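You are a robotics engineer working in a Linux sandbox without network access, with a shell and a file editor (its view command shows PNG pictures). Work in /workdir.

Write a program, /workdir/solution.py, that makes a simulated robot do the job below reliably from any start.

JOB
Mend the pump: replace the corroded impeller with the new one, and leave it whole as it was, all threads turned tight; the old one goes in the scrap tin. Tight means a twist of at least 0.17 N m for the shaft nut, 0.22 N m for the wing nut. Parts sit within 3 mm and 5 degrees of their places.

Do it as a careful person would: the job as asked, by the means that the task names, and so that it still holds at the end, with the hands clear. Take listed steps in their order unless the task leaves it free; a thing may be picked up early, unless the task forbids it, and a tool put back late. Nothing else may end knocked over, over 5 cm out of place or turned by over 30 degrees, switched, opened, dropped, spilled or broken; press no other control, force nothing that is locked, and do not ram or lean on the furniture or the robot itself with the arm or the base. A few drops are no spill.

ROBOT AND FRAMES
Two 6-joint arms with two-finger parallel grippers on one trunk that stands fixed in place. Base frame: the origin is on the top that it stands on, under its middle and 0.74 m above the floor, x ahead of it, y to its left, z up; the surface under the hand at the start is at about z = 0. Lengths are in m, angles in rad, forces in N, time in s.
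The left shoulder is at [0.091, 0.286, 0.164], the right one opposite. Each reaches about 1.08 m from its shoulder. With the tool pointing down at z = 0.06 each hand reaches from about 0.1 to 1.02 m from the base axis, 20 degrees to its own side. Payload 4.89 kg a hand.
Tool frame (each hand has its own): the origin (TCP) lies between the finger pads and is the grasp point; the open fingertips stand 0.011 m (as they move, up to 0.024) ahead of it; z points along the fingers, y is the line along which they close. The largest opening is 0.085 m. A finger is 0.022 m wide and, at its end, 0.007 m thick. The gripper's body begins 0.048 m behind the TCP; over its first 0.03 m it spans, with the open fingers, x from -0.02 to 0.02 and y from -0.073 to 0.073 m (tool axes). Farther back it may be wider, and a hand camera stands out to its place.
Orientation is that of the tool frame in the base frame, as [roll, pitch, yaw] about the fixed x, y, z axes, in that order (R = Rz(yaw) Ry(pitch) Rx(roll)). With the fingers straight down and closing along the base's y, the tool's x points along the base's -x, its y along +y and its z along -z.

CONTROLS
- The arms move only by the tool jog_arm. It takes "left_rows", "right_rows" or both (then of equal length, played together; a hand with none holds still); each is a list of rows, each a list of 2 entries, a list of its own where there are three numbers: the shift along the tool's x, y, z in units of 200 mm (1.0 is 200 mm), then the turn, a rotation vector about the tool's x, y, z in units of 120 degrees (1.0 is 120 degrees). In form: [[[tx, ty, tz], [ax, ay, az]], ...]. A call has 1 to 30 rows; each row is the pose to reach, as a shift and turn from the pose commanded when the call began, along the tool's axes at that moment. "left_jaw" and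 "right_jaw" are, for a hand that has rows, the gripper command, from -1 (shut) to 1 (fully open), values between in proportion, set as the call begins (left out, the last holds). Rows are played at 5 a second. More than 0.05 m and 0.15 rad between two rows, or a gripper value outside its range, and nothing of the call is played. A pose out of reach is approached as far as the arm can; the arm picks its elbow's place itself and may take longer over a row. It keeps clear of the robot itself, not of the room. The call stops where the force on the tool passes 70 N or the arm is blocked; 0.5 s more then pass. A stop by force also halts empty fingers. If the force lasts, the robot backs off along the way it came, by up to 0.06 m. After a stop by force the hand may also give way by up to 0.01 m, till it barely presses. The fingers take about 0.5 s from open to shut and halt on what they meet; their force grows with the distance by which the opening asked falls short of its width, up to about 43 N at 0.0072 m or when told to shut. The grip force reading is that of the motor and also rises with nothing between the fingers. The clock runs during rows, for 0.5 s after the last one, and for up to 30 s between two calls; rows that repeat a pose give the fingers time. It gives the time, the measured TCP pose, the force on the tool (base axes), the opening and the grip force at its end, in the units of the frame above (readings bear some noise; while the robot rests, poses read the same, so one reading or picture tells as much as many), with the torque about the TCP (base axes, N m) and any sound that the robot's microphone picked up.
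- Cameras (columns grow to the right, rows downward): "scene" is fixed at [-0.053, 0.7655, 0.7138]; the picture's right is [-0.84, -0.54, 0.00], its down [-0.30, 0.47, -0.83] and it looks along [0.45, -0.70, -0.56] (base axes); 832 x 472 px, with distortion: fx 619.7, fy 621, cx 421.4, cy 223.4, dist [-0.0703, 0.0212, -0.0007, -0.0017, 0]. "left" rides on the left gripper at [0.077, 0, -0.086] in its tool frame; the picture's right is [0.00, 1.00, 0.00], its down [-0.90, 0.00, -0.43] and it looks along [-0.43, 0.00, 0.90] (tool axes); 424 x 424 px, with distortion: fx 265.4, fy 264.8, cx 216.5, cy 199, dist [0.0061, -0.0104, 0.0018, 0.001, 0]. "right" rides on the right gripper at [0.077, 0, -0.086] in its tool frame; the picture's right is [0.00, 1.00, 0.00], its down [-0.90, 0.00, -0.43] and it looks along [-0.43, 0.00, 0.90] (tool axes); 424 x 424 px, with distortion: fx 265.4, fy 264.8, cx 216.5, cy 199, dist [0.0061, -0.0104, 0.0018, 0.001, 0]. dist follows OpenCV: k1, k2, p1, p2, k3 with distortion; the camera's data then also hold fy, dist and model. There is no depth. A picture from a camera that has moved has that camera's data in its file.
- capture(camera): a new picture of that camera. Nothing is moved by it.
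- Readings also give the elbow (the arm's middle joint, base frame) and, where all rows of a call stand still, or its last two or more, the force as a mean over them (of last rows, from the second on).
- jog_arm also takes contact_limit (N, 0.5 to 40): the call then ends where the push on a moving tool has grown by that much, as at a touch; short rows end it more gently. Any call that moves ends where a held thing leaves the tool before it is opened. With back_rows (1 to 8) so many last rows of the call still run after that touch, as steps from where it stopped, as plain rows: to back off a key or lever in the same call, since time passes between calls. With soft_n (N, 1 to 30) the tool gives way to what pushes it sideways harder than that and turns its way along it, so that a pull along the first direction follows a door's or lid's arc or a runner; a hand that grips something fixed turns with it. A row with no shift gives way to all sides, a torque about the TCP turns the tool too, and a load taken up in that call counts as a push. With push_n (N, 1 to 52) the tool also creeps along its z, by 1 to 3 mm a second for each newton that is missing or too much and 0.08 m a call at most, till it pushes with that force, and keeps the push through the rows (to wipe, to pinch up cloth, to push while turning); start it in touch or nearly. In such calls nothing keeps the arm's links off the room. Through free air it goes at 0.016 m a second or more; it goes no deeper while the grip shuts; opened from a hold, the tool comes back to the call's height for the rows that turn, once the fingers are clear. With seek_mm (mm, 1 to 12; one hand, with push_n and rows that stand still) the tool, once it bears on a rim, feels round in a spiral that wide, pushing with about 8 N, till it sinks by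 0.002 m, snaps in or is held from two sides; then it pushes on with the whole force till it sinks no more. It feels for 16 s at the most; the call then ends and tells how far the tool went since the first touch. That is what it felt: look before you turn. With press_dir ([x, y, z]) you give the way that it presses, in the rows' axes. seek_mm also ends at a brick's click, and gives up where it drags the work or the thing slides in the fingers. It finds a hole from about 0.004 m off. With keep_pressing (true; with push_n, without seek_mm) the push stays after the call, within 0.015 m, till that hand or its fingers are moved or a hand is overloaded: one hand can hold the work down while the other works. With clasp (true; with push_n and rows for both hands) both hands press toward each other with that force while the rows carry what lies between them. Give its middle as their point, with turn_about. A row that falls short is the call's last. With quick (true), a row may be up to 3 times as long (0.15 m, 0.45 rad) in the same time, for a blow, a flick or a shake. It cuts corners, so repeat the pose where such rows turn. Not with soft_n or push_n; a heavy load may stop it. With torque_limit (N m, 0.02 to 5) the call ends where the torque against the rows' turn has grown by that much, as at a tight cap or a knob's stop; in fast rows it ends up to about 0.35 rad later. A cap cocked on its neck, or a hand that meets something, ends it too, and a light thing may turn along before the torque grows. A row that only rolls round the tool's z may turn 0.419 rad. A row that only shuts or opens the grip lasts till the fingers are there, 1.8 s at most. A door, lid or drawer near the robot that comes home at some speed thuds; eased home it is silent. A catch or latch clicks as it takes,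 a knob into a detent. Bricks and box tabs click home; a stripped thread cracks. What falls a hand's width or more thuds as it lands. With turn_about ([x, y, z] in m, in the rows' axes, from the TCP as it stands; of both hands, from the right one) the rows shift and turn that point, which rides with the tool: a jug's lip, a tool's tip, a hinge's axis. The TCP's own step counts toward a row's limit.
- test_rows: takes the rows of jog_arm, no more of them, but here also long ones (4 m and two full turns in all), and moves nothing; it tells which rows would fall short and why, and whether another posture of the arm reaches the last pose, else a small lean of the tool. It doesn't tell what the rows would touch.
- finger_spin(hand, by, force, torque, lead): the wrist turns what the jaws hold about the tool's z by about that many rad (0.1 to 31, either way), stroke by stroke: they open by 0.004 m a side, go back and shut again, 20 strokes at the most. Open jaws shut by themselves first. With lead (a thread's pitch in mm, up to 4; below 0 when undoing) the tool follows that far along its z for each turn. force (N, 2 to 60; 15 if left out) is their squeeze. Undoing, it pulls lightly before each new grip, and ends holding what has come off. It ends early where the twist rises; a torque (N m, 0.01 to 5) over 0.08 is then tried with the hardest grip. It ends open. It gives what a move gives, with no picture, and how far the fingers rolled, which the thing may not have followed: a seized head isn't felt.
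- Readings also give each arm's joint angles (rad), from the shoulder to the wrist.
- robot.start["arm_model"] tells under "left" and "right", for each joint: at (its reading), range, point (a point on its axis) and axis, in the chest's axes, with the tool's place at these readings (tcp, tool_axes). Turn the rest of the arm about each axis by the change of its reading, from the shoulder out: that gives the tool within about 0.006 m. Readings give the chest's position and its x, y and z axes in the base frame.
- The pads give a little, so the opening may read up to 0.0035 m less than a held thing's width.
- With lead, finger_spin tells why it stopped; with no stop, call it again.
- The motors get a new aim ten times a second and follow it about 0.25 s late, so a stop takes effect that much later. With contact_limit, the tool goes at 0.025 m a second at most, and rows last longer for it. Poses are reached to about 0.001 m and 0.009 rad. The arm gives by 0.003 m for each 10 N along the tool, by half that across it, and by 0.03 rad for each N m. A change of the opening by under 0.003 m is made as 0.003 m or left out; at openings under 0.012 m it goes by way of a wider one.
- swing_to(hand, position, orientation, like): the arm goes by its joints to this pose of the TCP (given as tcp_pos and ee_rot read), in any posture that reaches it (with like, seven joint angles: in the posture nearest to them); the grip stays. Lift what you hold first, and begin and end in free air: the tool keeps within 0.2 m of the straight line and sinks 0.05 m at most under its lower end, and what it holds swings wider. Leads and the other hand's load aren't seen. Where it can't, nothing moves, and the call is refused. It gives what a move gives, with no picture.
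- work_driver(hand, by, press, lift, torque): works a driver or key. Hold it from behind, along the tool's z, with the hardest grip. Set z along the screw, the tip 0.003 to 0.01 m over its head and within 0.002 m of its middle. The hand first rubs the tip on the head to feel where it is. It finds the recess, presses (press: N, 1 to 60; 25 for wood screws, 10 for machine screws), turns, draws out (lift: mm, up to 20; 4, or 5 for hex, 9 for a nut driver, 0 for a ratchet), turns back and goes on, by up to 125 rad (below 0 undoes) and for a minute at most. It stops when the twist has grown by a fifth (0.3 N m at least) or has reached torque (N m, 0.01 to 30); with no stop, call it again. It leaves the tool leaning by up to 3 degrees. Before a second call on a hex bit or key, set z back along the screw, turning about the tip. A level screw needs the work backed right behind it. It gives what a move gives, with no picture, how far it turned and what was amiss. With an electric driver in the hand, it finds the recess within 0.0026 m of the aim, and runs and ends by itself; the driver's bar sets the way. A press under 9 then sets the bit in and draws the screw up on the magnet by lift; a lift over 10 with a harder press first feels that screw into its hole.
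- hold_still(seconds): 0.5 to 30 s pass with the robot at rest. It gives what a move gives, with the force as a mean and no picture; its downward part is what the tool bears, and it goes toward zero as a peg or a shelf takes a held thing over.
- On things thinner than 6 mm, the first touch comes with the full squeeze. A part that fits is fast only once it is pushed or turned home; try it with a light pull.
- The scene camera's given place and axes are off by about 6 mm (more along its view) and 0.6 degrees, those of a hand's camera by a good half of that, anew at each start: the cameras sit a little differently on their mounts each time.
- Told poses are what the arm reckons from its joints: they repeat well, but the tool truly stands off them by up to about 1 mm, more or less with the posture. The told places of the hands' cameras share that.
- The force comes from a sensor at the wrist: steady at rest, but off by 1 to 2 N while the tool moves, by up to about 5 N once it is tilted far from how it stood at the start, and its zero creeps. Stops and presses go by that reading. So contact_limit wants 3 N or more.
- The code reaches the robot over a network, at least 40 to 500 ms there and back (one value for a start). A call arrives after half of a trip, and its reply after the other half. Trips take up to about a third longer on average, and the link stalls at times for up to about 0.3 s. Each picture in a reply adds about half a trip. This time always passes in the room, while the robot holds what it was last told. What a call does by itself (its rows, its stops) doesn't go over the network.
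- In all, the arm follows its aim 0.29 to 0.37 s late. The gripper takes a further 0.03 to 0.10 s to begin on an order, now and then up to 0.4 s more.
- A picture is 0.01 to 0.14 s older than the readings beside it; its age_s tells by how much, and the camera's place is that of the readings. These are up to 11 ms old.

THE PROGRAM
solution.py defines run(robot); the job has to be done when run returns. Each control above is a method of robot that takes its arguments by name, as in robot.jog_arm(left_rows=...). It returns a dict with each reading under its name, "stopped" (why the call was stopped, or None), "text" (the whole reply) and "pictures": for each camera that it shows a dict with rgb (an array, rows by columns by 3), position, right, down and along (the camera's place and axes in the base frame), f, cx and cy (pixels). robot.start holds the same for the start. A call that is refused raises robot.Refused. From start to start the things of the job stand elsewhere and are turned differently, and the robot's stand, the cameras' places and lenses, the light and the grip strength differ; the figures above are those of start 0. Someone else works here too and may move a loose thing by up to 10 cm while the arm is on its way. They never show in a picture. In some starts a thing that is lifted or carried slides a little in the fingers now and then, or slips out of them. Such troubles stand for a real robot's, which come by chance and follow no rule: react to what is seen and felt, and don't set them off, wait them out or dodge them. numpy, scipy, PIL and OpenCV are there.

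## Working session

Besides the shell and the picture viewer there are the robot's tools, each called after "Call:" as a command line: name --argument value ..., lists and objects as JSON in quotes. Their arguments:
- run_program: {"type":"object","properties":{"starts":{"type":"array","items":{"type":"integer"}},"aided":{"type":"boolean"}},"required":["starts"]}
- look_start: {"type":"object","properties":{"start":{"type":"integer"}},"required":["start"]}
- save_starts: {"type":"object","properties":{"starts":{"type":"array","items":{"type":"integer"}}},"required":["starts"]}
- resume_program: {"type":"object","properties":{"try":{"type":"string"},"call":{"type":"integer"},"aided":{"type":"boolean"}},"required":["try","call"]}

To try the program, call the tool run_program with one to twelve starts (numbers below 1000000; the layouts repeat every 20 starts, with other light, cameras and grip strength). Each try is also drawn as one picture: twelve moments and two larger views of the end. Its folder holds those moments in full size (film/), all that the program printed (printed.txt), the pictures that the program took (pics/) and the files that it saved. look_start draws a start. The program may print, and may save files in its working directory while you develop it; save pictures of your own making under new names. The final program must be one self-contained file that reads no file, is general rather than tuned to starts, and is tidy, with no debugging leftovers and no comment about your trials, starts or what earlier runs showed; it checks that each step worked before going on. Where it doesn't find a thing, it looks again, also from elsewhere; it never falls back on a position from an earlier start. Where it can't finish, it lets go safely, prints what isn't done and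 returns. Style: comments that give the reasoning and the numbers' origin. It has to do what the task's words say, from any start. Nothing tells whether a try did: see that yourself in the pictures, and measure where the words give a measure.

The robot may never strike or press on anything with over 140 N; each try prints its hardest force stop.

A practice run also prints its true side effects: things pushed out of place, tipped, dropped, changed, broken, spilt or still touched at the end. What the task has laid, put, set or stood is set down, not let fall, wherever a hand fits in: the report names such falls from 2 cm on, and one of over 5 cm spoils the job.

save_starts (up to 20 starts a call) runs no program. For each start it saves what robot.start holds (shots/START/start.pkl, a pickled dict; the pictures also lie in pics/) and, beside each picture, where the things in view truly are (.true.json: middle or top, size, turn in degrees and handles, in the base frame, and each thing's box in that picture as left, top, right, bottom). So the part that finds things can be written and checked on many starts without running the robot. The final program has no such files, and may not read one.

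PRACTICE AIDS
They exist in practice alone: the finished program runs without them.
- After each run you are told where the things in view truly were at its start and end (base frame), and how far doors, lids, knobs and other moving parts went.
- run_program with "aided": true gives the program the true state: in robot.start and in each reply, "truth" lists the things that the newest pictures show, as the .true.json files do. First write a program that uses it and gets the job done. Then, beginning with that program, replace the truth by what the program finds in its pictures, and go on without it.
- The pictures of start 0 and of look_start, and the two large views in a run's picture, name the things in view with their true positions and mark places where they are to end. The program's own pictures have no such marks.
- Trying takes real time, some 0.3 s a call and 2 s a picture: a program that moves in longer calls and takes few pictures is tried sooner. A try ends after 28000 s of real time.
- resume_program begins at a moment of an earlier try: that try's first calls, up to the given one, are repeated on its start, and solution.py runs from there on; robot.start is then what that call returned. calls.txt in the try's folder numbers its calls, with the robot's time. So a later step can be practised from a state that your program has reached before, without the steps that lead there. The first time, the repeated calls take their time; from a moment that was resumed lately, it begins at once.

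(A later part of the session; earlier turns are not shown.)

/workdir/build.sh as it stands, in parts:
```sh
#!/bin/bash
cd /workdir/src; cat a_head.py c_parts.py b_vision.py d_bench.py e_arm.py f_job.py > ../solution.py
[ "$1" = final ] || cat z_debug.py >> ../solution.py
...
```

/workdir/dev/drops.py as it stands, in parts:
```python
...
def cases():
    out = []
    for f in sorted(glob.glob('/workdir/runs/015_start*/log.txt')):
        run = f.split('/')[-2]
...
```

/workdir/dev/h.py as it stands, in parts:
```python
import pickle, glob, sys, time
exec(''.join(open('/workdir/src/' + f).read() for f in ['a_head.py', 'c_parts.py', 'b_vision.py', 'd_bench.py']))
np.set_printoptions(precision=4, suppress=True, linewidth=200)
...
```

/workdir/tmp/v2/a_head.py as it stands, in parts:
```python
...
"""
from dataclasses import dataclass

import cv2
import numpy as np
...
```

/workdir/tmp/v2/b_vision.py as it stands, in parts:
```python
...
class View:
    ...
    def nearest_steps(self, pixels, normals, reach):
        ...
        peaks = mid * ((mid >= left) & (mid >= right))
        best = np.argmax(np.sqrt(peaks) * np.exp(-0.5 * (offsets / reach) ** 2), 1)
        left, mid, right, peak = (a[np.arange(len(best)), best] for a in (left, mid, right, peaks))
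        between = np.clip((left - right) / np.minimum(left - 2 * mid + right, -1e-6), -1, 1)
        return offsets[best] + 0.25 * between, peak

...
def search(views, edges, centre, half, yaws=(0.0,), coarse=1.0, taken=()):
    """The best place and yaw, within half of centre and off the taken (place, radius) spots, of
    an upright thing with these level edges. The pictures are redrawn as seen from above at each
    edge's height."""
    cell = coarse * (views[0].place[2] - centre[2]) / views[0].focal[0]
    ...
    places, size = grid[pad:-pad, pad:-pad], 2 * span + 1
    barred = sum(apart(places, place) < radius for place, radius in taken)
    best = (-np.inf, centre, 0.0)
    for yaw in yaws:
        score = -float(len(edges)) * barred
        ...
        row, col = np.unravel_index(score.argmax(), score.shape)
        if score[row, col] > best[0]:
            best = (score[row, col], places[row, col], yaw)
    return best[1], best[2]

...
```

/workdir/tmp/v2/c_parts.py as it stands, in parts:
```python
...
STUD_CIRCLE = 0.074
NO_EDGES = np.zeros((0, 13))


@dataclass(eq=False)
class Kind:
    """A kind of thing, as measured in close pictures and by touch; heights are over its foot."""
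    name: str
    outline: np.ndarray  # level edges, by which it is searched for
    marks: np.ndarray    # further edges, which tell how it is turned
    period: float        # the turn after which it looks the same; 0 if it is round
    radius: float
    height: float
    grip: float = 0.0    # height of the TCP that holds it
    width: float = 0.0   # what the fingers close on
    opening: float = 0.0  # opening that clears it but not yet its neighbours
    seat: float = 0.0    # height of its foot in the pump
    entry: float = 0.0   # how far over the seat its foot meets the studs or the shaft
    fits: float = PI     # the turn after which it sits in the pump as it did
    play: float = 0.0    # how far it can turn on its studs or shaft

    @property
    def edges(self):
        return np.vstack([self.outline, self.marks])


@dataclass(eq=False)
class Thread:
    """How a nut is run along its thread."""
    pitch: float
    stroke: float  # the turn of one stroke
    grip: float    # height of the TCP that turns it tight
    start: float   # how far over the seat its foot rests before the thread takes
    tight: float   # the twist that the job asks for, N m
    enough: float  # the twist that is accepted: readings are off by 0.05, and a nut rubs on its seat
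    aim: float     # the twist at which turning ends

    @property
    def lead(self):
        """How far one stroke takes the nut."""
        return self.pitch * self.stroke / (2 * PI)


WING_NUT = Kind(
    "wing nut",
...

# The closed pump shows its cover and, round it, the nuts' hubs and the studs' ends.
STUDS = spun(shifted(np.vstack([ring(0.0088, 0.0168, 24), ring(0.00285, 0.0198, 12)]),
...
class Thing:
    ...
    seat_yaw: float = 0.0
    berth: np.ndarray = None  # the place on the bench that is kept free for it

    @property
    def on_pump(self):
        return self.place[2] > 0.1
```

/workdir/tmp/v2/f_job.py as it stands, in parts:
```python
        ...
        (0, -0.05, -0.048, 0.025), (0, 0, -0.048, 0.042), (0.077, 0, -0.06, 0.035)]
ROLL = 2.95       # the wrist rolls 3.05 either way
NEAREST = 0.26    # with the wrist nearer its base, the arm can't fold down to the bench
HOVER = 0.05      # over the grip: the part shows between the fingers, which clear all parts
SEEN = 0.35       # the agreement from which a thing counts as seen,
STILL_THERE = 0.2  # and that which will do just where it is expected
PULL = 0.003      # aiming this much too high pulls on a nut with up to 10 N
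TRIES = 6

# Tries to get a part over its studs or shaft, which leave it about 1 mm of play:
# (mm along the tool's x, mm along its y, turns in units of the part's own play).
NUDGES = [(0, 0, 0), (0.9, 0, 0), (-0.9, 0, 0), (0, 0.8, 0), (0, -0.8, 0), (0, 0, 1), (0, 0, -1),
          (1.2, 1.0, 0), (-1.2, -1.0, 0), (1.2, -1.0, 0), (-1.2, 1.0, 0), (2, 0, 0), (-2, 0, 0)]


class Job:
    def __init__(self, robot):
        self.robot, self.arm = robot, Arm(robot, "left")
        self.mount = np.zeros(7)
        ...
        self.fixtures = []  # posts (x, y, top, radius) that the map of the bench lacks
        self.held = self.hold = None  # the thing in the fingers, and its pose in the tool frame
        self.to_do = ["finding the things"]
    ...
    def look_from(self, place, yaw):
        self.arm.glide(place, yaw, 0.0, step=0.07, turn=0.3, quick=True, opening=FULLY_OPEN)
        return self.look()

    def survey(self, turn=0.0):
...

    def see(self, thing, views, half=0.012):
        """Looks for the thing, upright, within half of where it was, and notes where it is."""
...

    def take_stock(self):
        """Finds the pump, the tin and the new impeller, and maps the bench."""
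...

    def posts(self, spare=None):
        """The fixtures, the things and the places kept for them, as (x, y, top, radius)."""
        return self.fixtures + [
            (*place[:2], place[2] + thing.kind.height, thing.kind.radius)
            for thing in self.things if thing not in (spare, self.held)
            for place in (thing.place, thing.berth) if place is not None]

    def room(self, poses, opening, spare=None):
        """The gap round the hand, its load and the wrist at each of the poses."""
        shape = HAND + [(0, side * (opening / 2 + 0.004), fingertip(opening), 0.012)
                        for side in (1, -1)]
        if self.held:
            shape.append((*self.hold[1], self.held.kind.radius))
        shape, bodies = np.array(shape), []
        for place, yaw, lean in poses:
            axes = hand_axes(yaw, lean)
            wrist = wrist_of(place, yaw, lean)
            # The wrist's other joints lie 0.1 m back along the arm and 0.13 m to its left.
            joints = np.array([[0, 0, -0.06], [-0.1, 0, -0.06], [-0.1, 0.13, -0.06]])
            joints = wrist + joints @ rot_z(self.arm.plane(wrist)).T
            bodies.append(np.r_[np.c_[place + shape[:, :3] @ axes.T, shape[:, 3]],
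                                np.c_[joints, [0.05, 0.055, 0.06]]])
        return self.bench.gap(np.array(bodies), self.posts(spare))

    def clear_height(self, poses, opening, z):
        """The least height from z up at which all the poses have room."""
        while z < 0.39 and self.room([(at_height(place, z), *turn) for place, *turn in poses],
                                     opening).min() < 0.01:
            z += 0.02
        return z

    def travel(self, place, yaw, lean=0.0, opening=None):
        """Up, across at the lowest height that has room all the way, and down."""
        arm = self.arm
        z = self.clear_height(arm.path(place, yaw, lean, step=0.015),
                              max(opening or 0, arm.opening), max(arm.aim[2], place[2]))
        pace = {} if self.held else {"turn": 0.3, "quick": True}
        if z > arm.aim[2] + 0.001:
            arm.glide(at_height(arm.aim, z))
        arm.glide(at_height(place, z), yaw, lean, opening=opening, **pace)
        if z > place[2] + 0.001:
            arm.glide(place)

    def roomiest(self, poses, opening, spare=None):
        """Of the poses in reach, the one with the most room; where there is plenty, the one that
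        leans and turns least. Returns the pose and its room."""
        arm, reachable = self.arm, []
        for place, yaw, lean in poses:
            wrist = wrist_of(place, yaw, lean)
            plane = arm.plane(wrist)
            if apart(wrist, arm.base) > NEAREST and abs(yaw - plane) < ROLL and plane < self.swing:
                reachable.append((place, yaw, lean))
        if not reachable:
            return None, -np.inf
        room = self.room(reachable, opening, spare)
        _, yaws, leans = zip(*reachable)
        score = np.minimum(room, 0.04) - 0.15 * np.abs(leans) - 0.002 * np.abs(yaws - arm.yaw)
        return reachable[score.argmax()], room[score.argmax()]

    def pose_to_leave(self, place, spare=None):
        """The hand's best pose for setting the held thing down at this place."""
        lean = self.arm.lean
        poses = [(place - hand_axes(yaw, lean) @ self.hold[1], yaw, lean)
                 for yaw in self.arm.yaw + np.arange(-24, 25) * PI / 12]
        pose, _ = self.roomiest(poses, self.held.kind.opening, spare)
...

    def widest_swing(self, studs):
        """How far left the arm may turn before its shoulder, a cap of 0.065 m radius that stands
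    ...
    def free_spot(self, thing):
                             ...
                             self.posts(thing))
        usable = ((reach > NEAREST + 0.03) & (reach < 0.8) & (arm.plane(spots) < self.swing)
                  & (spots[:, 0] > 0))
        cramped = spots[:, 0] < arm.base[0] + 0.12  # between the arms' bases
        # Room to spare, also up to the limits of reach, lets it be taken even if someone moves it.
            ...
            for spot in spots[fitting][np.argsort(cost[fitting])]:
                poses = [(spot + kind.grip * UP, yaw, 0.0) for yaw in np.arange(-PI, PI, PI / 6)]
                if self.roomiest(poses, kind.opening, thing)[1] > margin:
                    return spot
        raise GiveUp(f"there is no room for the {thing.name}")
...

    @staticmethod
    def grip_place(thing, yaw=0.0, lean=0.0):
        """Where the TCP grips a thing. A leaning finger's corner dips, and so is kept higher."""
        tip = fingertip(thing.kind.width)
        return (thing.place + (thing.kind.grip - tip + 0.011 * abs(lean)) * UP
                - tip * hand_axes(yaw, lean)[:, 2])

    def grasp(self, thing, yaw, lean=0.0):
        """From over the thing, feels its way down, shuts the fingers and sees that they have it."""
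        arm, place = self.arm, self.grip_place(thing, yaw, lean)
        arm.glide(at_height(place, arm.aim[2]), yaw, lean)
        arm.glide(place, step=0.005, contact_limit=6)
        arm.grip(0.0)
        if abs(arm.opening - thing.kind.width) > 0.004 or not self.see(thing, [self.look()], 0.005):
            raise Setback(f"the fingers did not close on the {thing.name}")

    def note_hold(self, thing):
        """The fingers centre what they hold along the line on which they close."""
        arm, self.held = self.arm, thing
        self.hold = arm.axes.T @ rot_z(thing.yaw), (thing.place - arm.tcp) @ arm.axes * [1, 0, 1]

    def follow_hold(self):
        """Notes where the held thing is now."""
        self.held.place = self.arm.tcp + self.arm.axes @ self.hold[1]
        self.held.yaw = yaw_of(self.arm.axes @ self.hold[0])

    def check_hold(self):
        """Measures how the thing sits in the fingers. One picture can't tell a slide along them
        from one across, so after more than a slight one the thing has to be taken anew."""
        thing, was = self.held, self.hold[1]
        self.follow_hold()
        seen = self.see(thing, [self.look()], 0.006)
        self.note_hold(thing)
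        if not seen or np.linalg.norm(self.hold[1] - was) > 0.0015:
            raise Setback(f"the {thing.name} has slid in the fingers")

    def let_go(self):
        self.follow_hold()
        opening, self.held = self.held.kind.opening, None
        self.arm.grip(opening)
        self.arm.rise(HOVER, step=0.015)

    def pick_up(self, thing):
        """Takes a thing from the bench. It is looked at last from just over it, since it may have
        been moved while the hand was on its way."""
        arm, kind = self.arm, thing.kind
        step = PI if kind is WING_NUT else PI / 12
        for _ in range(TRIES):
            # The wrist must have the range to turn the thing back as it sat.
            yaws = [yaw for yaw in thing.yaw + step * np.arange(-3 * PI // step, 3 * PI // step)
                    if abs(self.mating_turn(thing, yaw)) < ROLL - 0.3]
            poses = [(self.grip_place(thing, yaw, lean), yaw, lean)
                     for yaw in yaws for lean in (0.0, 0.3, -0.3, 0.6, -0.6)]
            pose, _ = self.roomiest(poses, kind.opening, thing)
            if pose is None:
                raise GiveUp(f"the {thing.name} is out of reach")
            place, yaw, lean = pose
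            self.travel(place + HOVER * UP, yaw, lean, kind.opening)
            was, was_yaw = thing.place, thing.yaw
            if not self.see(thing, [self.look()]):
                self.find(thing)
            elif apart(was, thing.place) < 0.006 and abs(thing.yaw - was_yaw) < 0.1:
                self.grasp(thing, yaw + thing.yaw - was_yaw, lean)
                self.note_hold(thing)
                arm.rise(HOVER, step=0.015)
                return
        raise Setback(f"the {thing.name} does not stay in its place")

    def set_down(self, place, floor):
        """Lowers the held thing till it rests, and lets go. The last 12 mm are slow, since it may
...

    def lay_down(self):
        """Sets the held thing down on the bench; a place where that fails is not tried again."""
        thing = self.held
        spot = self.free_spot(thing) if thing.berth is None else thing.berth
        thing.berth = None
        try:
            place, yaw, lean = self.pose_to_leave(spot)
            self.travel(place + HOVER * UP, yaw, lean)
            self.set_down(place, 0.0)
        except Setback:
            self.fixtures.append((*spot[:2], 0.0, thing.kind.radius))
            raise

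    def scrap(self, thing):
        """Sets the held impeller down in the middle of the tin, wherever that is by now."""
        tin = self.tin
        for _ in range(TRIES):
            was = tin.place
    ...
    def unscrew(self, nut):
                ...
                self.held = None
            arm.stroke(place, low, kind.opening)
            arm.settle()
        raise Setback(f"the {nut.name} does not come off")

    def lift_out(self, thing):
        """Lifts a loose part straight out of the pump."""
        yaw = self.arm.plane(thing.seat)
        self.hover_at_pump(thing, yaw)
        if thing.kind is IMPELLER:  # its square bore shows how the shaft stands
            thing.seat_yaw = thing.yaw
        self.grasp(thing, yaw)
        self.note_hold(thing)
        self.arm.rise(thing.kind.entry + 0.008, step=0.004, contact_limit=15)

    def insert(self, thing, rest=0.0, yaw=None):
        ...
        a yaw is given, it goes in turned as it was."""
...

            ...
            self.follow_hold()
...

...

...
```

```bash
cd /workdir; ./build.sh; ls -d runs/012_*; cat dev/maps.py; cat dev/tape.py; for f in runs/01[345]_*/log.txt; do echo $f $(grep -m1 '^PUMP' $f | cut -c1-32) $(grep -A12 -m1 'pick_up <new' $f | grep -m1 '> grasp' | cut -c22-); done | sed 's/runs\///; s/\/log.txt//' | sort -t t -k3 | awk '{print}' | cut -c1-130
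```

```text
1304 ../solution.py
runs/012_start20
runs/012_start22
runs/012_start25
runs/012_start27
runs/012_start29
runs/012_start30
runs/012_start31
runs/012_start32
runs/012_start34
runs/012_start36
runs/012_start38
runs/012_start39
import subprocess, sys
src = open('/workdir/dev/mock.py').read()
ims = []
for st in [20,22,25,27,29,30,31,32,34,36,38,39]:
    sys.argv = ['x', str(st)]; G = {}
    try: exec(src.replace("print(", "(lambda *a: 0)("), G)
    except Exception as e: print(st, e)
    job = G['job']; np = G['np']; cv2 = G['cv2']; apart = G['apart']
    top = (job.bench.free < 0).sum(-1)
    im = cv2.applyColorMap((top * 17).astype(np.uint8), cv2.COLORMAP_JET); im[top == 0] = 255
    sp = job.bench.spots; arm = job.arm; plane = arm.plane(sp)
    cap = arm.base + 0.15 * np.stack([np.sin(plane), -np.cos(plane), 0 * plane], -1)
    ok = (apart(sp, arm.base) > 0.29) & (apart(sp, arm.base) < 0.8) & (plane < job.swing)
    im[(top == 0) & ~ok] = 200
    im = np.ascontiguousarray(cv2.resize(im[::-1, ::-1], None, fx=3, fy=3, interpolation=cv2.INTER_NEAREST))
    px = lambda p: (int((129.5 - (p[1] + 0.55) / 0.01) * 3), int((104.5 - (p[0] + 0.2) / 0.01) * 3))
    for t in job.things: cv2.circle(im, px(t.place), int(t.kind.radius * 300), (0, 0, 0), 1)
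    for t, r in G['SP']: cv2.circle(im, px(r), int(t.kind.radius * 300), (0, 120, 0), 2)
    cv2.circle(im, px(arm.base), 22, (255, 0, 255), 2); cv2.putText(im, str(st), (5, 20), 0, 0.7, (255, 255, 255), 2)
    ims.append(im)
cv2.imwrite('/workdir/tmp/m1.png', np.vstack([np.hstack(ims[k:k + 4]) for k in (0, 4, 8)]))
import pickle, sys, numpy as np
from scipy.spatial.transform import Rotation
np.set_printoptions(precision=4, suppress=True, linewidth=200)
def tape(run):
    out = []
    with open('/workdir/runs/%s/tape.pkl' % run, 'rb') as fh:
        while True:
            try: out.append(pickle.load(fh))
            except EOFError: return out
def show(run, a, b, name):
    T = tape(run); y0 = None
    for n in range(a, b + 1):
        f, r = T[n]
        if 'left_tcp_pos' not in r: continue
        tcp = np.array(r['left_tcp_pos']); R = Rotation.from_euler('xyz', r['left_ee_rot']).as_matrix(); yaw = np.degrees(np.arctan2(-R[0, 1], R[1, 1]))
        ts = [t for t in r.get('truth') or [] if t['name'] == name]
        t = min(ts, key=lambda t: np.linalg.norm(np.array(t['centre']) - tcp)) if ts else {}
        print(n, tcp, 'hand %.0f' % yaw, 'part', t.get('yaw'), t.get('centre'), 'tilt', t.get('tilt'), 'F', r['left_ft_force'], 'T', r['left_wrist_torque'], 'w', r['left_gripper_width'], 'S' if r.get('stopped') else '')
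if __name__ == '__main__': show(sys.argv[1], int(sys.argv[2]), int(sys.argv[3]), sys.argv[4] if len(sys.argv) > 4 else 'wing nut')
014_start20 PUMP [0.2905 0.1497 0. ] 0.00 [ 0.2642 -0.0301 0. ] 0.368> 0.6302 0.0000
013_start20 peller [ 0.2636 -0.0313 0. ] 0.366> 0.8900 0.0000
014_start21 PUMP [0.2402 0.0503 0. ] -0.0 [ 0.1908 -0.1215 0. ] 0.340> 0.8638 0.0000
013_start22 peller [0.2026 0.0943 0. ] -0.450> 0.3351 0.0000
014_start23 PUMP [0.2902 0.15 0. ] -0.0 [ 0.1366 -0.0227 0. ] -0.448> -3.0663 0.0000
014_start24 PUMP [0.3401 0.1498 0. ] 0.00 [0.3911 0.001 0. ] -0.149> 1.6839 0.0000
013_start25
014_start26 PUMP [0.2898 0.1001 0. ] -0.0 [ 0.3157 -0.0637 0. ] -0.647> 1.1860 0.0000
013_start27 peller [0.3397 0.015 0. ] -0.656> 1.4382 0.0000
014_start28 PUMP [0.2903 0.0998 0. ] -0.0 [ 0.3007 -0.1032 0. ] 0.401> -0.3845 0.0000
013_start29 peller [0.4983 0.1474 0. ] 0.023> -2.8564 0.0000
013_start30 peller [0.3571 0.0478 0. ] 0.667> 1.7139 0.0000
013_start31
014_start31 PUMP [0.2401 0.1999 0. ] -0.0 [0.0193 0.1123 0. ] -0.407> -1.1924 0.0000
013_start32
014_start33 PUMP [0.29 0.15 0. ] 0.0014 [-4 [ 0.329 -0.0031 0. ] 0.252> 1.2997 0.0000
014_start34 PUMP [0.3399 0.1001 0. ] 0.00 [0.3953 0.25 0. ] -0.560> -1.3455 0.0000
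013_start34 peller [0.3946 0.2488 0. ] -0.562> -1.3476 0.0000
014_start35 PUMP [0.2903 0.0999 0. ] -0.0 [ 0.1353 -0.0485 0. ] -0.185> -3.0651 0.0000
013_start36 peller [ 0.308 -0.0557 0. ] -0.474> -0.4743 0.0000
014_start37 PUMP [0.29 0.1499 0. ] 0.00 [ 0.2067 -0.0316 0. ] -0.601> -1.1246 0.0000
013_start38
013_start39
014_start39 PUMP [0.1904 0.1498 0. ] 0.00
015_start40 PUMP [0.2903 0.1501 0. ] -0.0 [ 0.2639 -0.0295 0. ] 0.371> 0.8944 0.0000
015_start41 PUMP [0.24 0.0499 0. ] -0.0 [ 0.1905 -0.1218 0. ] 0.341> 0.8645 0.0000
015_start42 PUMP [0.3403 0.1001 0. ] -0.0 [0.2032 0.0953 0. ] -0.443> -0.4434 0.0000
015_start43 PUMP [0.2899 0.15 0. ] 0.00
015_start44 PUMP [0.34 0.1501 0. ] 0.00 [0.3913 0.0004 0. ] -0.157> -3.5602 0.0000
015_start46 PUMP [0.2905 0.0998 0. ] 0.00
015_start47 PUMP [0.2904 0.1502 0. ] 0.00
015_start49 PUMP [0.3394 0.1499 0. ] 0.00 [0.4972 0.146 0. ] 0.042> -2.8379 0.0000
015_start50 PUMP [0.2399 0.1499 0. ] -0.0 [0.3576 0.0487 0. ] 0.685> -1.6708 0.0000
015_start53 PUMP [0.2902 0.1496 0. ] 0.00 [ 0.3291 -0.003 0. ] 0.260> 1.3070 0.0000
015_start56 PUMP [0.2897 0.1502 0. ] 0.00 [ 0.3084 -0.0566 0. ] -0.500> -1.0240 0.0000
015_start57 PUMP [0.2898 0.15 0. ] -0.0 [ 0.2065 -0.0317 0. ] -0.595> -0.8566 0.0000
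```

```bash
cd /workdir/src; python - <<'E'
import re
p='c_parts.py'; s=open(p).read()
a=s.index('@dataclass(eq=False)\nclass Kind:'); b=s.index('# The closed pump shows')
s=s[:a]+'''@dataclass(eq=False)
class Kind:
    """A kind of thing, as measured in close pictures and by touch; heights are over its foot."""
    outline: np.ndarray  # level edges, by which it is searched for
    marks: np.ndarray    # further edges, which tell how it is turned
    period: float        # the turn after which it looks the same; 0 if it is round
    body: list           # upright cylinders (x, y, top, radius) that enclose it
    telling: float = 0.55  # the agreement that tells it from all else at close range
    grip: float = 0.0    # height of the TCP that holds it
    width: float = 0.0   # what the fingers close on
    seat: float = 0.0    # height of its foot in the pump
    entry: float = 0.0   # how far over the seat its foot meets the studs or the shaft
    fits: float = PI     # the turn after which it sits in the pump as it did
    play: float = 0.0    # how far it can turn on its studs or shaft

    def __post_init__(self):
        self.edges = np.vstack([self.outline, self.marks])
        self.height = max(top for _, _, top, _ in self.body)
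        self.radius = max(np.hypot(x, y) + radius for x, y, _, radius in self.body)
        self.opening = self.width + SLACK


@dataclass(eq=False)
class Thread:
    """How a nut is run along its thread."""
    pitch: float
    stroke: float   # the turn of one stroke
    opening: float  # the opening with which the fingers turn back round the nut
    grip: float     # height of the TCP that runs it down
    start: float    # how far over the seat its foot rests before the thread takes
    tight: float    # the twist that the job asks for, N m
    enough: float   # the twist that is accepted: readings are off by 0.05, and a nut rubs
    aim: float      # the twist at which turning ends

    @property
    def lead(self):
        """How far one stroke takes the nut."""
        return self.pitch * self.stroke / (2 * PI)


WING_NUT = Kind(  # shiny and small, so that only half of its edges ever show
    np.vstack([ring(0.0088, 0.009, 24), ring(0.0042, 0.009, 14, (90, 180))]),
    spun(blade([(0.0067, 0.010), (0.0108, 0.022), (0.0153, 0.022), (0.018, 0.0183),
                (0.018, 0.0123)], 0.002), (0, PI)),
    period=PI, body=[(0, 0, 0.009, 0.009), (0.013, 0, 0.022, 0.005), (-0.013, 0, 0.022, 0.005)],
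    telling=0.28, grip=0.0255, width=0.018, seat=0.163, entry=0.012)
COVER = Kind(
    np.vstack([ring(0.0118, 0.052, 36, (90, 180)), ring(0.017, 0.052, 30),
               ring(0.056, 0.007, 60, (70, 0), True)]),
    spun(shifted(np.vstack([ring(0.00435, 0.0078, 16, (90, 180)),
                            ring(0.0105, 0.0078, 24)[np.r_[0:7, 18:24]]]),
                 (STUD_CIRCLE, 0, 0)), THIRDS),
    period=2 * PI / 3,
    body=[(0, 0, 0.052, 0.03), (0, 0, 0.02, 0.056),
          *[(*0.069 * heading(third)[:2], 0.008, 0.016) for third in THIRDS]],
    grip=0.058, width=0.034, seat=0.155, entry=0.020, fits=2 * PI, play=0.008)
DIFFUSER = Kind(
    np.vstack([ring(0.047, 0.0057, 60, (80, 0), True), ring(0.047, 0.0, 60, (-90, 0), True),
               ring(0.0211, 0.0267, 30), ring(0.01585, 0.0267, 30, (90, 180))]),
    NO_EDGES,
    period=0.0, body=[(0, 0, 0.027, 0.021), (0, 0, 0.008, 0.047)],
    grip=0.033, width=0.042, seat=0.1485, entry=0.025, fits=2 * PI)
SHAFT_NUT = Kind(  # its sides mirror the bench; only the dome's shoulder shows
    np.vstack([ring(0.01225, 0.0108, 36, (30, 0)), ring(0.0115, 0.0124, 36, (30, 50), True)]),
    NO_EDGES,
    period=0.0, body=[(0, 0, 0.016, 0.0125)],
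    telling=0.65, grip=0.0265, width=0.0245, seat=0.157, entry=0.010)
IMPELLER = Kind(
    np.vstack([ring(0.0379, 0.003, 60, (80, 0)), ring(0.0129, 0.0255, 30)]),
    spun(line((0.0048, -0.0034, 0.0255), (0.0048, 0.0034, 0.0255), 6), QUARTERS),
    period=PI / 2, body=[(0, 0, 0.026, 0.013), (0, 0, 0.014, 0.038)],
    grip=0.039, width=0.026, seat=0.131, entry=0.036, fits=PI / 2, play=0.06)
TIN = Kind(
    spun(np.vstack([line((x, -0.05, 0.031), (x, 0.05, 0.031), 12) for x in (0.0615, 0.0653)]),
         QUARTERS),
    NO_EDGES,
    period=PI / 2,
    body=[(0, 0, 0.031, 0.066),
          *[(*0.057 * heading(PI / 4 + quarter)[:2], 0.031, 0.03) for quarter in QUARTERS]],
    telling=0.35)
TIN_FLOOR = 0.004

# A wing nut is carried by its hub, which keeps it upright, but run down by its wings' faces.
THREADS = {WING_NUT: Thread(pitch=0.00125, stroke=PI, opening=0.046, grip=0.0375, start=0.0078,
                            tight=0.22, enough=0.5, aim=0.65),
           SHAFT_NUT: Thread(pitch=0.001, stroke=4.5, opening=0.038, grip=0.0265, start=0.0064,
                             tight=0.17, enough=0.24, aim=0.45)}

'''+s[b:]
s=s.replace("NO_EDGES = np.zeros((0, 13))\n","NO_EDGES = np.zeros((0, 13))\nSLACK = 0.014  # fingers that are this much wider than a part clear it, but not yet its neighbours\n")
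a=s.index('    berth: np.ndarray = None')
s=s[:a]+'''    berth: np.ndarray = None  # the place on the bench that is kept free for it
    tilt: tuple = (0.0, 0.0)  # about x and y, if it has come to rest aslant

    @property
    def axes(self):
        return rot([*self.tilt, 0.0]) @ rot_z(self.yaw)

    @property
    def fitted(self):
        """Whether it is on its studs or shaft, if not all the way."""
        return self.seat is not None and self.place[2] > 0.1 and apart(self.place, self.seat) < 0.004

    @property
    def posts(self):
        body = np.array(self.kind.body)
        return np.c_[self.place + body[:, :3] @ rot_z(self.yaw).T, body[:, 3]]

    def width(self, yaw):
        """What fingers at this yaw close on: a wing nut can also be taken by its wings' tips."""
        crosswise = self.kind is WING_NUT and abs(wrap(yaw - self.yaw, PI)) > 1.2
        return 2 * self.kind.radius if crosswise else self.kind.width


'''
open(p,'w').write(s)

p='b_vision.py'; s=open(p).read()
s=s.replace('''    """The best place and yaw, within half of centre and off the taken (place, radius) spots, of
    an upright thing with these level edges. The pictures are redrawn as seen from above at each
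    edge's height."""''','''    """The best place and yaw, within half of centre and outside the taken posts, of an upright
    thing with these level edges. The pictures are redrawn as seen from above at each edge's
    height."""''')
s=s.replace("barred = sum(apart(places, place) < radius for place, radius in taken)","barred = sum(apart(places, post) < post[3] for post in taken if post[2] > centre[2] + 0.006)")
s=s.rstrip('\n')+'''


def match(views, kind, place, yaw, tilt=(0.0, 0.0), rise=0.0, slant=0.0):
    """Refines a thing's pose, and its height and tilt too if they may be off by rise and slant.
    Returns the agreement, the place, the yaw and the tilt."""
    def pose(x, _=None):
        return rot([*x[4:], 0.0]) @ rot_z(x[3]), x[:3]

    spread = np.maximum([0.002, 0.002, rise, 0.04, slant, slant], 1e-7)
    x = fit(views, kind.outline, pose, [*place, yaw, *tilt], spread, (4, 3, 2) if rise else (3, 2))
    if len(kind.marks):
        x[3] = max(yaw + np.arange(-0.5, 0.5, 0.02) * kind.period,
                   key=lambda turn: agreement(views, kind.marks, *pose([*x[:3], turn, *x[4:]])))
    x = fit(views, kind.edges, pose, x, spread, (2, 1.5, 1.5))
    return agreement(views, kind.edges, *pose(x)), x[:3], x[3] if kind.period else yaw, x[4:]


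'''
open(p,'w').write(s)
E
cat -n f_job.py | sed -n 1,5p
```

```text
     1	# --------------------------------------------------------------------------------------- job
     2	
     3	# Camera stations (x, y, yaw) that show the bench in reach from several sides, high over it all.
     4	SURVEY = [(0.38, 0.12, 0.0), (0.38, 0.12, PI / 2), (0.36, -0.2, PI / 2), (0.36, -0.2, 0.0),
     5	          (0.38, 0.0, -PI / 2), (0.36, -0.15, -PI), (0.22, 0.08, -PI), (0.22, 0.08, -PI / 2),
```

```bash
cd /workdir/src; python - <<'E'
p='f_job.py'; s=open(p).read()
def between(a, b, new):
    global s
    i=s.index(a); j=s.index(b, i); s=s[:i]+new+s[j:]
def rep(a, b, n=1):
    global s
    assert s.count(a)==n, (a, s.count(a)); s=s.replace(a,b)

between('ROLL = 2.95', 'class Job:', '''ROLL = 2.95        # the wrist rolls 3.05 either way
NEAREST = 0.26     # with the wrist nearer its base, the arm can't fold down to the bench
LEANS = (0.0, 0.2, -0.2, 0.4, -0.4, 0.6, -0.6)  # any further, and the camera meets the bench
HOVER = 0.05       # over the grip: the part shows between the fingers, which clear all parts
SEEN = 0.35        # the agreement from which a thing counts as seen,
STILL_THERE = 0.2  # and that which will do just where it is expected
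PULL = 0.003       # aiming this much too high pulls on a nut with up to 10 N
TRIES = 8

# Tries to get a part over its studs or shaft, which leave it about 1 mm of play:
# (mm along the tool's x, mm along its y, turns in units of the part's own play).
NUDGES = [(0, 0, 0), (0.9, 0, 0), (-0.9, 0, 0), (0, 0, 1), (0, 0, -1), (0, 0.8, 0), (0, -0.8, 0),
          (0, 0, 2), (0, 0, -2), (1.2, 1, 0), (-1.2, -1, 0), (1.2, -1, 0), (-1.2, 1, 0),
          (2, 0, 0), (-2, 0, 0), (0, 0, 3), (0, 0, -3)]


''')
rep('''        self.held = self.hold = None  # the thing''','''        self.blocked = []   # poses in which the hand failed to take a thing
        self.held = self.hold = None  # the thing''')
rep('''        self.arm.glide(place, yaw, 0.0, step=0.07, turn=0.3, quick=True, opening=FULLY_OPEN)
''','''        self.arm.glide(place, yaw, 0.0, step=0.07, turn=0.3, quick=True,
                       opening=None if self.held else FULLY_OPEN)
''')
between('    def see(self', '    def take_stock', '''    def look_round(self, place):
        """Pictures of a place from three sides, taken from the nearest spot in reach where the
        hand is clear of the wall and of all else that is tall."""
        spots = self.bench.spots
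        spots = spots[self.in_reach(spots) & (self.bench.free[..., -1] > 0.11)]
        over = spots[apart(spots, place).argmin()]
        yaws = self.arm.plane(over) + np.linspace(1.6, -1.6, 17)
        z = self.clear_height([(over, yaw, 0.0) for yaw in yaws], FULLY_OPEN,
                              0.3 if apart(place, self.pump) < 0.12 else 0.2)
        self.travel(at_height(over, z), yaws[0])
        return [self.look_from(at_height(over, z), yaw) for yaw in yaws[::8]]

    def guess(self, thing, views, centre, half):
        """Where within half of centre the thing's outline shows best, other things left aside."""
        taken = [post for other in self.things if other not in (thing, self.held, self.tin)
                 for post in other.posts]
        yaws = np.arange(0, TIN.period, 0.06) if thing.kind is TIN else (thing.yaw,)
        return search(views, thing.kind.outline, centre, half, yaws,
                      taken=taken if half > 0.02 else ())

    def see(self, thing, views, half=0.012):
        """Looks for the thing at its height, within half of where it was, and notes where it is.
        That place is tried too, since the outline alone may take a foot's rim for a top's."""
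        guesses = (self.guess(thing, views, thing.place, half), (thing.place, thing.yaw))
        found = best(match(views, thing.kind, *guess, thing.tilt) for guess in guesses)
        moved = apart(found.place, thing.place) > 0.004
        if found.score < (min(SEEN, thing.kind.telling) if moved else STILL_THERE):
            return False
        thing.place, thing.yaw = at_height(found.place, thing.place[2]), found.yaw
        return True

    def locate(self, thing, views, centre, half):
        """The best match for a thing that may have come to rest on the bench, on another thing, on
        the pump or back on its seat. The levels tried are as far apart as a match can bridge."""
        kind = thing.kind
        guesses = [self.guess(thing, views, at_height(centre, z), half)
                   for z in np.arange(0.0, 0.001 if kind is TIN else 0.035, 0.008)]
        if kind is not TIN and apart(centre, self.pump) < half + 0.09:
            guesses += [self.guess(thing, views, at_height(self.pump, z), 0.09)
                        for z in np.arange(IMPELLER.seat, 0.2, 0.007)]
            guesses += [self.guess(thing, views, thing.seat + lift * UP, 0.004)
                        for lift in np.arange(0.0, kind.entry, 0.005)]
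        slants = (0.0,) if kind in (TIN, *THREADS) else (0.0, 0.2)  # a nut is too small to tell
        return best(match(views, kind, *guess, rise=0.004, slant=slant)
                    for guess in guesses for slant in slants)

    def find(self, thing):
        """Looks for a thing that is not where it was: round that place, then all over. A doubtful
        match is followed up from near by."""
        telling, thing.place = thing.kind.telling, at_height(thing.place, 0.0)
        found = self.locate(thing, self.look_round(thing.place), thing.place, 0.16)
        if found.score < telling:
            found = self.locate(thing, self.look_round(found.place), found.place, 0.04)
        if found.score < telling:
            far = self.locate(thing, self.survey(), SURVEY_MIDDLE, SURVEY_HALF)
            found = best([found, self.locate(thing, self.look_round(far.place), far.place, 0.04)])
        if found.score < 0.75 * telling:
            raise GiveUp(f"the {thing.name} is nowhere to be seen standing")
        _, thing.place, thing.yaw, thing.tilt = found
        floor = thing.kind.seat if thing.fitted else 0.0
        if thing.place[2] < floor + 0.002:  # heights are seen to about a millimetre
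            thing.place = at_height(thing.place, floor)

''')
between('    def posts(self', '    def clear_height', '''    def posts(self, spare=None):
        """The fixtures, the things and the places kept for them, as (x, y, top, radius)."""
        things = [thing for thing in self.things if thing not in (spare, self.held)]
        return (self.fixtures + [post for thing in things for post in thing.posts]
                + [(*thing.berth[:2], thing.kind.height, thing.kind.radius)
                   for thing in things if thing.berth is not None])

    def in_reach(self, wrists, spare=0.03):
        """Whether the arm can hold its wrist over these places, with some reach to spare."""
        reach = apart(wrists, self.arm.base)
        return (reach > NEAREST + spare) & (reach < 0.8) & (self.arm.plane(wrists) < self.swing)

    def room(self, poses, spare=None):
        """The gap round the hand, its load and the wrist at each (place, yaw, lean, opening)."""
        load = [(*self.hold[1], self.held.kind.radius)] if self.held else []
        bodies = []
        for place, yaw, lean, opening in poses:
            fingers = [(x, side * (opening / 2 + 0.005), fingertip(opening), 0.008)
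                       for x in (0.005, -0.005) for side in (1, -1)]
            shape, wrist = np.array(HAND + fingers + load), wrist_of(place, yaw, lean)
            # The wrist's other joints lie 0.1 m back along the arm and 0.13 m to its left.
            joints = np.array([[0, 0, -0.06], [-0.1, 0, -0.06], [-0.1, 0.13, -0.06]])
            joints = wrist + joints @ rot_z(self.arm.plane(wrist)).T
            bodies.append(np.r_[np.c_[place + shape[:, :3] @ hand_axes(yaw, lean).T, shape[:, 3]],
                                np.c_[joints, [0.05, 0.055, 0.06]]])
        return self.bench.gap(np.array(bodies), self.posts(spare))

''')
between('    def clear_height', '    def widest_swing', '''    def clear_height(self, poses, opening, z):
        """The least height from z up at which all the poses have room."""
        while z < 0.39 and self.room([(at_height(place, z), yaw, lean, opening)
                                      for place, yaw, lean in poses]).min() < 0.01:
            z += 0.02
        return z

    def travel(self, place, yaw, lean=0.0, opening=None):
        """Up, across at the lowest height that has room all the way, and down; by feel where the
        room is not sure."""
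        arm, widest = self.arm, max(opening or 0, self.arm.opening)
        low = self.clear_height([(place, yaw, lean)], widest, place[2])
        z = self.clear_height(arm.path(place, yaw, lean, step=0.015), widest, max(arm.aim[2], low))
        pace = {} if self.held else {"turn": 0.3, "quick": True}
        if z > arm.aim[2] + 0.001:
            arm.glide(at_height(arm.aim, z))
        arm.glide(at_height(place, z), yaw, lean, opening=opening, **pace)
        if z > low + 0.001:
            arm.glide(at_height(place, low))
        if low > place[2] + 0.001:
            arm.glide(place, step=0.005, contact_limit=8)

    def was_blocked(self, place, yaw, lean):
        return any(apart(place, other) < 0.008 and abs(wrap(yaw - other_yaw, PI)) < 0.4
                   and apart(lean * heading(yaw), other_lean * heading(other_yaw)) < 0.15
                   for other, other_yaw, other_lean in self.blocked)

    def roomiest(self, poses, spare=None):
        """Of the poses in reach, the one with the most room; where several have room for sure,
        one that leans, opens and turns little. Returns the pose and its room."""
        arm, reachable = self.arm, []
        for pose in poses:
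            wrist = wrist_of(*pose[:3])
            if (self.in_reach(wrist, 0.0) and abs(pose[1] - arm.plane(wrist)) < ROLL
                    and not self.was_blocked(*pose[:3])):
                reachable.append(pose)
        if not reachable:
            return None, -np.inf
        room = self.room(reachable, spare)
        yaws, leans, openings = np.transpose([pose[1:] for pose in reachable])
        bother = 0.2 * np.abs(leans) + 2 * openings + 0.002 * np.abs(yaws - arm.yaw)
        score = np.where(room > 0, 1 + np.minimum(room, 0.04) - bother, room - bother / 10)
        return reachable[score.argmax()], room[score.argmax()]

    def pose_to_leave(self, place, spare=None):
        """The hand's best place, yaw and lean for standing the held thing upright at this place."""
        axes, offset = self.hold
        lean, opening = -np.arcsin(axes[0, 2]), self.arm.opening + SLACK
        pose, _ = self.roomiest([(place - hand_axes(yaw, lean) @ offset, yaw, lean, opening)
                                 for yaw in self.arm.yaw + np.arange(-24, 25) * PI / 12], spare)
        if pose is None:
            raise Setback(f"the place for the {self.held.name} is out of reach")
        return pose[:3]

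''')
rep('''        usable = ((reach > NEAREST + 0.03) & (reach < 0.8) & (arm.plane(spots) < self.swing)
                  & (spots[:, 0] > 0))
''','''        usable = self.in_reach(spots) & (spots[:, 0] > 0)
''')
rep('''                poses = [(spot + kind.grip * UP, yaw, 0.0) for yaw in np.arange(-PI, PI, PI / 6)]
                if self.roomiest(poses, kind.opening, thing)[1] > margin:
''','''                poses = [(spot + kind.grip * UP, yaw, 0.0, kind.opening)
                         for yaw in np.arange(-PI, PI, PI / 6)]
                if self.roomiest(poses, thing)[1] > margin:
''')
between('    @staticmethod\n    def grip_place', '    def check_hold', '''    @staticmethod
    def grip_place(thing, yaw=0.0, lean=0.0):
        """Where the TCP grips a thing. A slanting finger's corner dips, and so is kept higher."""
        tip, up, along = fingertip(thing.kind.width), thing.axes[:, 2], hand_axes(yaw, lean)[:, 2]
        dip = 0.011 * np.linalg.norm(np.cross(up, along))
        return thing.place + (thing.kind.grip - tip + dip) * up - tip * along

    def grips(self, thing):
        """The poses in which the hand can take a loose thing: the fingers close square to its axis,
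        and the wrist has the range to turn it back as it sat."""
        up, step = thing.axes[:, 2], PI / 2 if thing.kind is WING_NUT else PI / 12
        for yaw in thing.yaw + step * np.arange(-3 * PI // step, 3 * PI // step):
            if abs(up @ heading(yaw + PI / 2)) > 0.1 or abs(self.mating_turn(thing, yaw)) > ROLL - 0.3:
                continue
            for lean in LEANS:
                if -up @ hand_axes(yaw, lean)[:, 2] > np.cos(max(LEANS) + 0.01):
                    yield self.grip_place(thing, yaw, lean), yaw, lean, thing.width(yaw) + SLACK

    def grasp(self, thing, yaw, lean=0.0):
        """From over the thing, feels its way down, shuts the fingers and sees that they have it."""
        arm, place = self.arm, self.grip_place(thing, yaw, lean)
        arm.glide(at_height(place, arm.aim[2]), yaw, lean)
        arm.glide(place, step=0.005, contact_limit=6)
        arm.grip(0.0)
        if abs(arm.opening - thing.width(yaw)) > 0.004 or not self.see(thing, [self.look()], 0.005):
            raise Setback(f"the fingers did not close on the {thing.name}")

    def note_hold(self, thing):
        """The fingers centre what they hold along the line on which they close."""
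        arm, self.held = self.arm, thing
        self.hold = arm.axes.T @ thing.axes, (thing.place - arm.tcp) @ arm.axes * [1, 0, 1]

    def follow_hold(self):
        """Notes where the held thing is now; it is only ever looked at or left upright."""
        self.held.place = self.arm.tcp + self.arm.axes @ self.hold[1]
        self.held.yaw, self.held.tilt = yaw_of(self.arm.axes @ self.hold[0]), (0.0, 0.0)

    def still_held(self):
        return self.held and self.arm.opening > self.held.kind.width / 2

''')
between('    def let_go', '    def set_down', '''    def let_go(self):
        self.follow_hold()
        self.held = None
        self.arm.grip(self.arm.opening + SLACK)
        self.arm.rise(HOVER, step=0.015)

    def pick_up(self, thing):
        """Takes a loose thing. It is looked at last from just over it, since it may have been
        moved while the hand was on its way. A pose that fails is not tried again."""
        for _ in range(TRIES):
            pose, _ = self.roomiest(self.grips(thing), thing)
            if pose is None:
                raise GiveUp(f"the {thing.name} is out of reach")
            place, yaw, lean, opening = pose
            was, was_yaw = thing.place, thing.yaw
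            self.blocked.append(pose[:3])
            self.travel(place + HOVER * UP, yaw, lean, opening)
            seen = self.see(thing, [self.look()])
            there = seen and apart(was, thing.place) < 0.004 and abs(thing.yaw - was_yaw) < 0.15
            if there:
                self.grasp(thing, yaw + thing.yaw - was_yaw, lean)
            self.blocked.pop()
            if there:
                self.note_hold(thing)
                self.arm.rise(HOVER, step=0.015)
                return
            if not seen:
                self.find(thing)
        raise Setback(f"the {thing.name} does not stay in its place")

''')
between('    def lay_down', '    def scrap', '''    def lay_down(self):
        """Sets the held thing down on the bench; a place where that fails is not tried again."""
        thing = self.held
        if thing.berth is None:
            thing.berth = self.free_spot(thing)
        try:
            place, yaw, lean = self.pose_to_leave(thing.berth)
            self.travel(place + HOVER * UP, yaw, lean)
            self.set_down(place, 0.0)
        except Setback:
            if self.still_held():
                self.fixtures.append((*thing.berth[:2], 0.0, thing.kind.radius))
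                thing.berth = None
            raise
        thing.berth = None

''')
rep("            arm.stroke(place, low, kind.opening)\n","            arm.stroke(place, low, thread.opening)\n")
between('    def lift_out', '    def run_down', '''    def lift_out(self, thing):
        """Lifts a loose part straight out of the pump. A seated impeller's square bore shows how
        the shaft stands; the shaft's end hides some of it, so the middle of three readings counts."""
        yaw, seated = self.arm.plane(thing.seat), thing.place[2] < thing.kind.seat + 0.002
        self.hover_at_pump(thing, yaw)
        readings = [thing.yaw]
        self.grasp(thing, yaw)
        readings.append(thing.yaw)
        self.note_hold(thing)
        self.arm.rise(thing.kind.entry + 0.008, step=0.004, contact_limit=15)
        if thing.kind is IMPELLER and seated:
            self.follow_hold()
            self.see(thing, [self.look()], 0.005)
            thing.seat_yaw = np.median([*readings, thing.yaw])

    def insert(self, thing):
        """Lowers the held part over its studs or shaft, turned as it was, till it is on its seat;
        a nut, till it has taken its thread."""
        arm, kind, thread = self.arm, thing.kind, THREADS.get(thing.kind)
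        rest = thread.start if thread else 0.0

        def pose(along, across, turns):
            self.follow_hold()
            mating = arm.plane(thing.seat) + self.mating_turn(thing, yaw_of(arm.axes))
            yaw = self.stroke_ends(thing)[1] if thread else mating + turns * kind.play
            offset = np.array([along, across, 0]) / 1000 - self.hold[1]
            return thing.seat + hand_axes(yaw) @ offset, yaw

        place, yaw = pose(0, 0, 0)
        self.travel(place + (kind.entry + 0.025) * UP, yaw)
        self.check_hold()
        for nudge in NUDGES:
            if nudge[2] and not kind.play:
                continue
            place, yaw = pose(*nudge)
            over = place + (kind.entry + 0.004) * UP
            arm.glide(over, yaw, step=0.01)
            arm.move(place + (rest - 0.005) * UP, step=0.0015, contact_limit=4)
            if arm.tcp[2] < place[2] + rest + 0.002 and (not thread or self.takes_thread(thing)):
                return
            arm.glide(over, step=0.005)
        raise Setback(f"the {thing.name} does not go in")

    def takes_thread(self, nut):
        """Turns a nut that rests on its thread by one stroke under a light push. If a pull shows
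        that the thread has taken it, lets go."""
        arm, thread = self.arm, THREADS[nut.kind]
        low, _ = self.stroke_ends(nut)
        rest = arm.tcp
        arm.move(rest - (thread.lead + 0.0012) * UP, low, turn=0.2, quick=True)
        height = arm.tcp[2]
        arm.move(at_height(rest, height + PULL + 0.001), step=0.001)
        if self.pulled_free(height + 0.001):
            return False
        nut.place, nut.yaw, self.held = nut.seat + (thread.start - thread.lead) * UP, low, None
        arm.move(at_height(rest, height), wait=1, opening=thread.opening)
        return True

''')
rep("arm.stroke(nut.place + thread.grip * UP, high, kind.opening)","arm.stroke(nut.place + thread.grip * UP, high, thread.opening)")
rep('''                nut.place = nut.seat
                arm.grip(kind.opening)''','''                nut.place = nut.seat
                arm.grip(thread.opening)''')
rep('''        nut.yaw = arm.yaw
        arm.grip(kind.opening)''','''        nut.yaw = arm.yaw
        arm.grip(thread.opening)''')
between('    def take(self', '    def persist', '''    def take(self, thing):
        if not thing.fitted:
            self.pick_up(thing)
        elif thing.kind in THREADS:
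            self.unscrew(thing)
        else:
            self.lift_out(thing)

    def take_off(self, thing):
        if thing.berth is not None or thing.fitted:
            self.take(thing)
            self.lay_down()

    def throw_out(self, thing):
        self.take(thing)
        self.scrap(thing)

    def put_on(self, thing):
        self.take(thing)
        if abs(self.hold[0][0, 2]) > 0.03 or self.arm.opening > thing.kind.width + 0.004:
            raise Setback(f"the {thing.name} is not held square")  # so it is stood in the open
        self.insert(thing)
        if thing.kind in THREADS:
            self.run_down(thing)
        else:
            self.let_go()
        self.confirm(thing)

    def recover(self, thing):
        """Gets the hand empty and clear after a setback, and sees where the thing is. One that
        can't be lifted is caught on the pump, which holds it when the fingers open."""
        arm = self.arm
        if self.still_held() and not arm.move(arm.aim + HOVER * UP, step=0.005, contact_limit=15):
            self.lay_down()
            return
        if self.held:
            self.follow_hold()
            self.held = None
        arm.grip(max(arm.opening, thing.kind.width) + SLACK)
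        arm.rise(HOVER, step=0.015)
        self.find(thing)

''')
rep('''        self.fixtures = [(*self.pump[:2], 0.175, 0.08), (*other.base[:2], 1.0, 0.15)]
''','''        self.fixtures = [(*stud[:2], 0.175, 0.012) for stud in studs]
        self.fixtures += [(*self.pump[:2], 0.175, 0.06), (*other.base[:2], 1.0, 0.15)]
''')
rep("# The studs' ends, and the right arm with the berth that the robot gives it.","# The studs, the shaft in its housing, and the right arm with the berth that it is given.")
rep('''        parts += [seated(kind.name, kind, self.pump) for kind in (COVER, DIFFUSER, SHAFT_NUT)]
''','''        parts += [seated(name, kind, self.pump) for name, kind in
                  (("cover", COVER), ("diffuser plate", DIFFUSER), ("shaft nut", SHAFT_NUT))]
''')
rep("                self.arm.grip(max(self.arm.opening, WING_NUT.opening))\n","                self.arm.grip(self.arm.opening + SLACK)\n")
open(p,'w').write(s)

p='b_vision.py'; s=open(p).read()
between('def match(views', '    def pose(x, _=None)', '''class Match(NamedTuple):
    score: float
    place: np.ndarray
    yaw: float
    tilt: np.ndarray


def best(matches):
    return max(matches, key=lambda found: found.score)


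def match(views, kind, place, yaw, tilt=(0.0, 0.0), rise=0.0, slant=0.0):
    """Refines a thing's pose; its height and tilt too if they may be off by rise and slant. A free
    tilt always fits a little better, which is taken off the score."""
''')
rep("    return agreement(views, kind.edges, *pose(x)), x[:3], x[3] if kind.period else yaw, x[4:]\n","    return Match(agreement(views, kind.edges, *pose(x)) - 0.3 * slant, x[:3],\n                 x[3] if kind.period else yaw, x[4:])\n")
rep('''    best = (-np.inf, centre, 0.0)
    for yaw in yaws:''','''    top = (-np.inf, centre, 0.0)
    for yaw in yaws:''')
rep('''        if score[row, col] > best[0]:
            best = (score[row, col], places[row, col], yaw)
    return best[1], best[2]''','''        if score[row, col] > top[0]:
            top = (score[row, col], places[row, col], yaw)
    return top[1:]''')
rep("        best = np.argmax(np.sqrt(peaks)","        pick = np.argmax(np.sqrt(peaks)")
rep("(a[np.arange(len(best)), best] for a","(a[np.arange(len(pick)), pick] for a")
rep("return offsets[best] + 0.25","return offsets[pick] + 0.25")
open(p,'w').write(s)
p='a_head.py'; s=open(p).read()
rep("from dataclasses import dataclass\n","from dataclasses import dataclass\nfrom typing import NamedTuple\n")
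open(p,'w').write(s)
p='c_parts.py'; s=open(p).read()
rep("    grip=0.033, width=0.042,","    telling=0.65, grip=0.033, width=0.042,")
rep("    grip=0.039, width=0.026,","    telling=0.6, grip=0.039, width=0.026,")
open(p,'w').write(s)
E
cd ..; ./build.sh; awk 'length>100{print FILENAME": "FNR": "length}' src/[a-f]*.py; grep -n "on_pump\|kind.name\|start_nut" src/*.py
```

```text
1399 ../solution.py
src/c_parts.py: 160: 101
src/f_job.py: 303: 103
src/f_job.py: 467: 102
src/f_job.py: 661: 101
```

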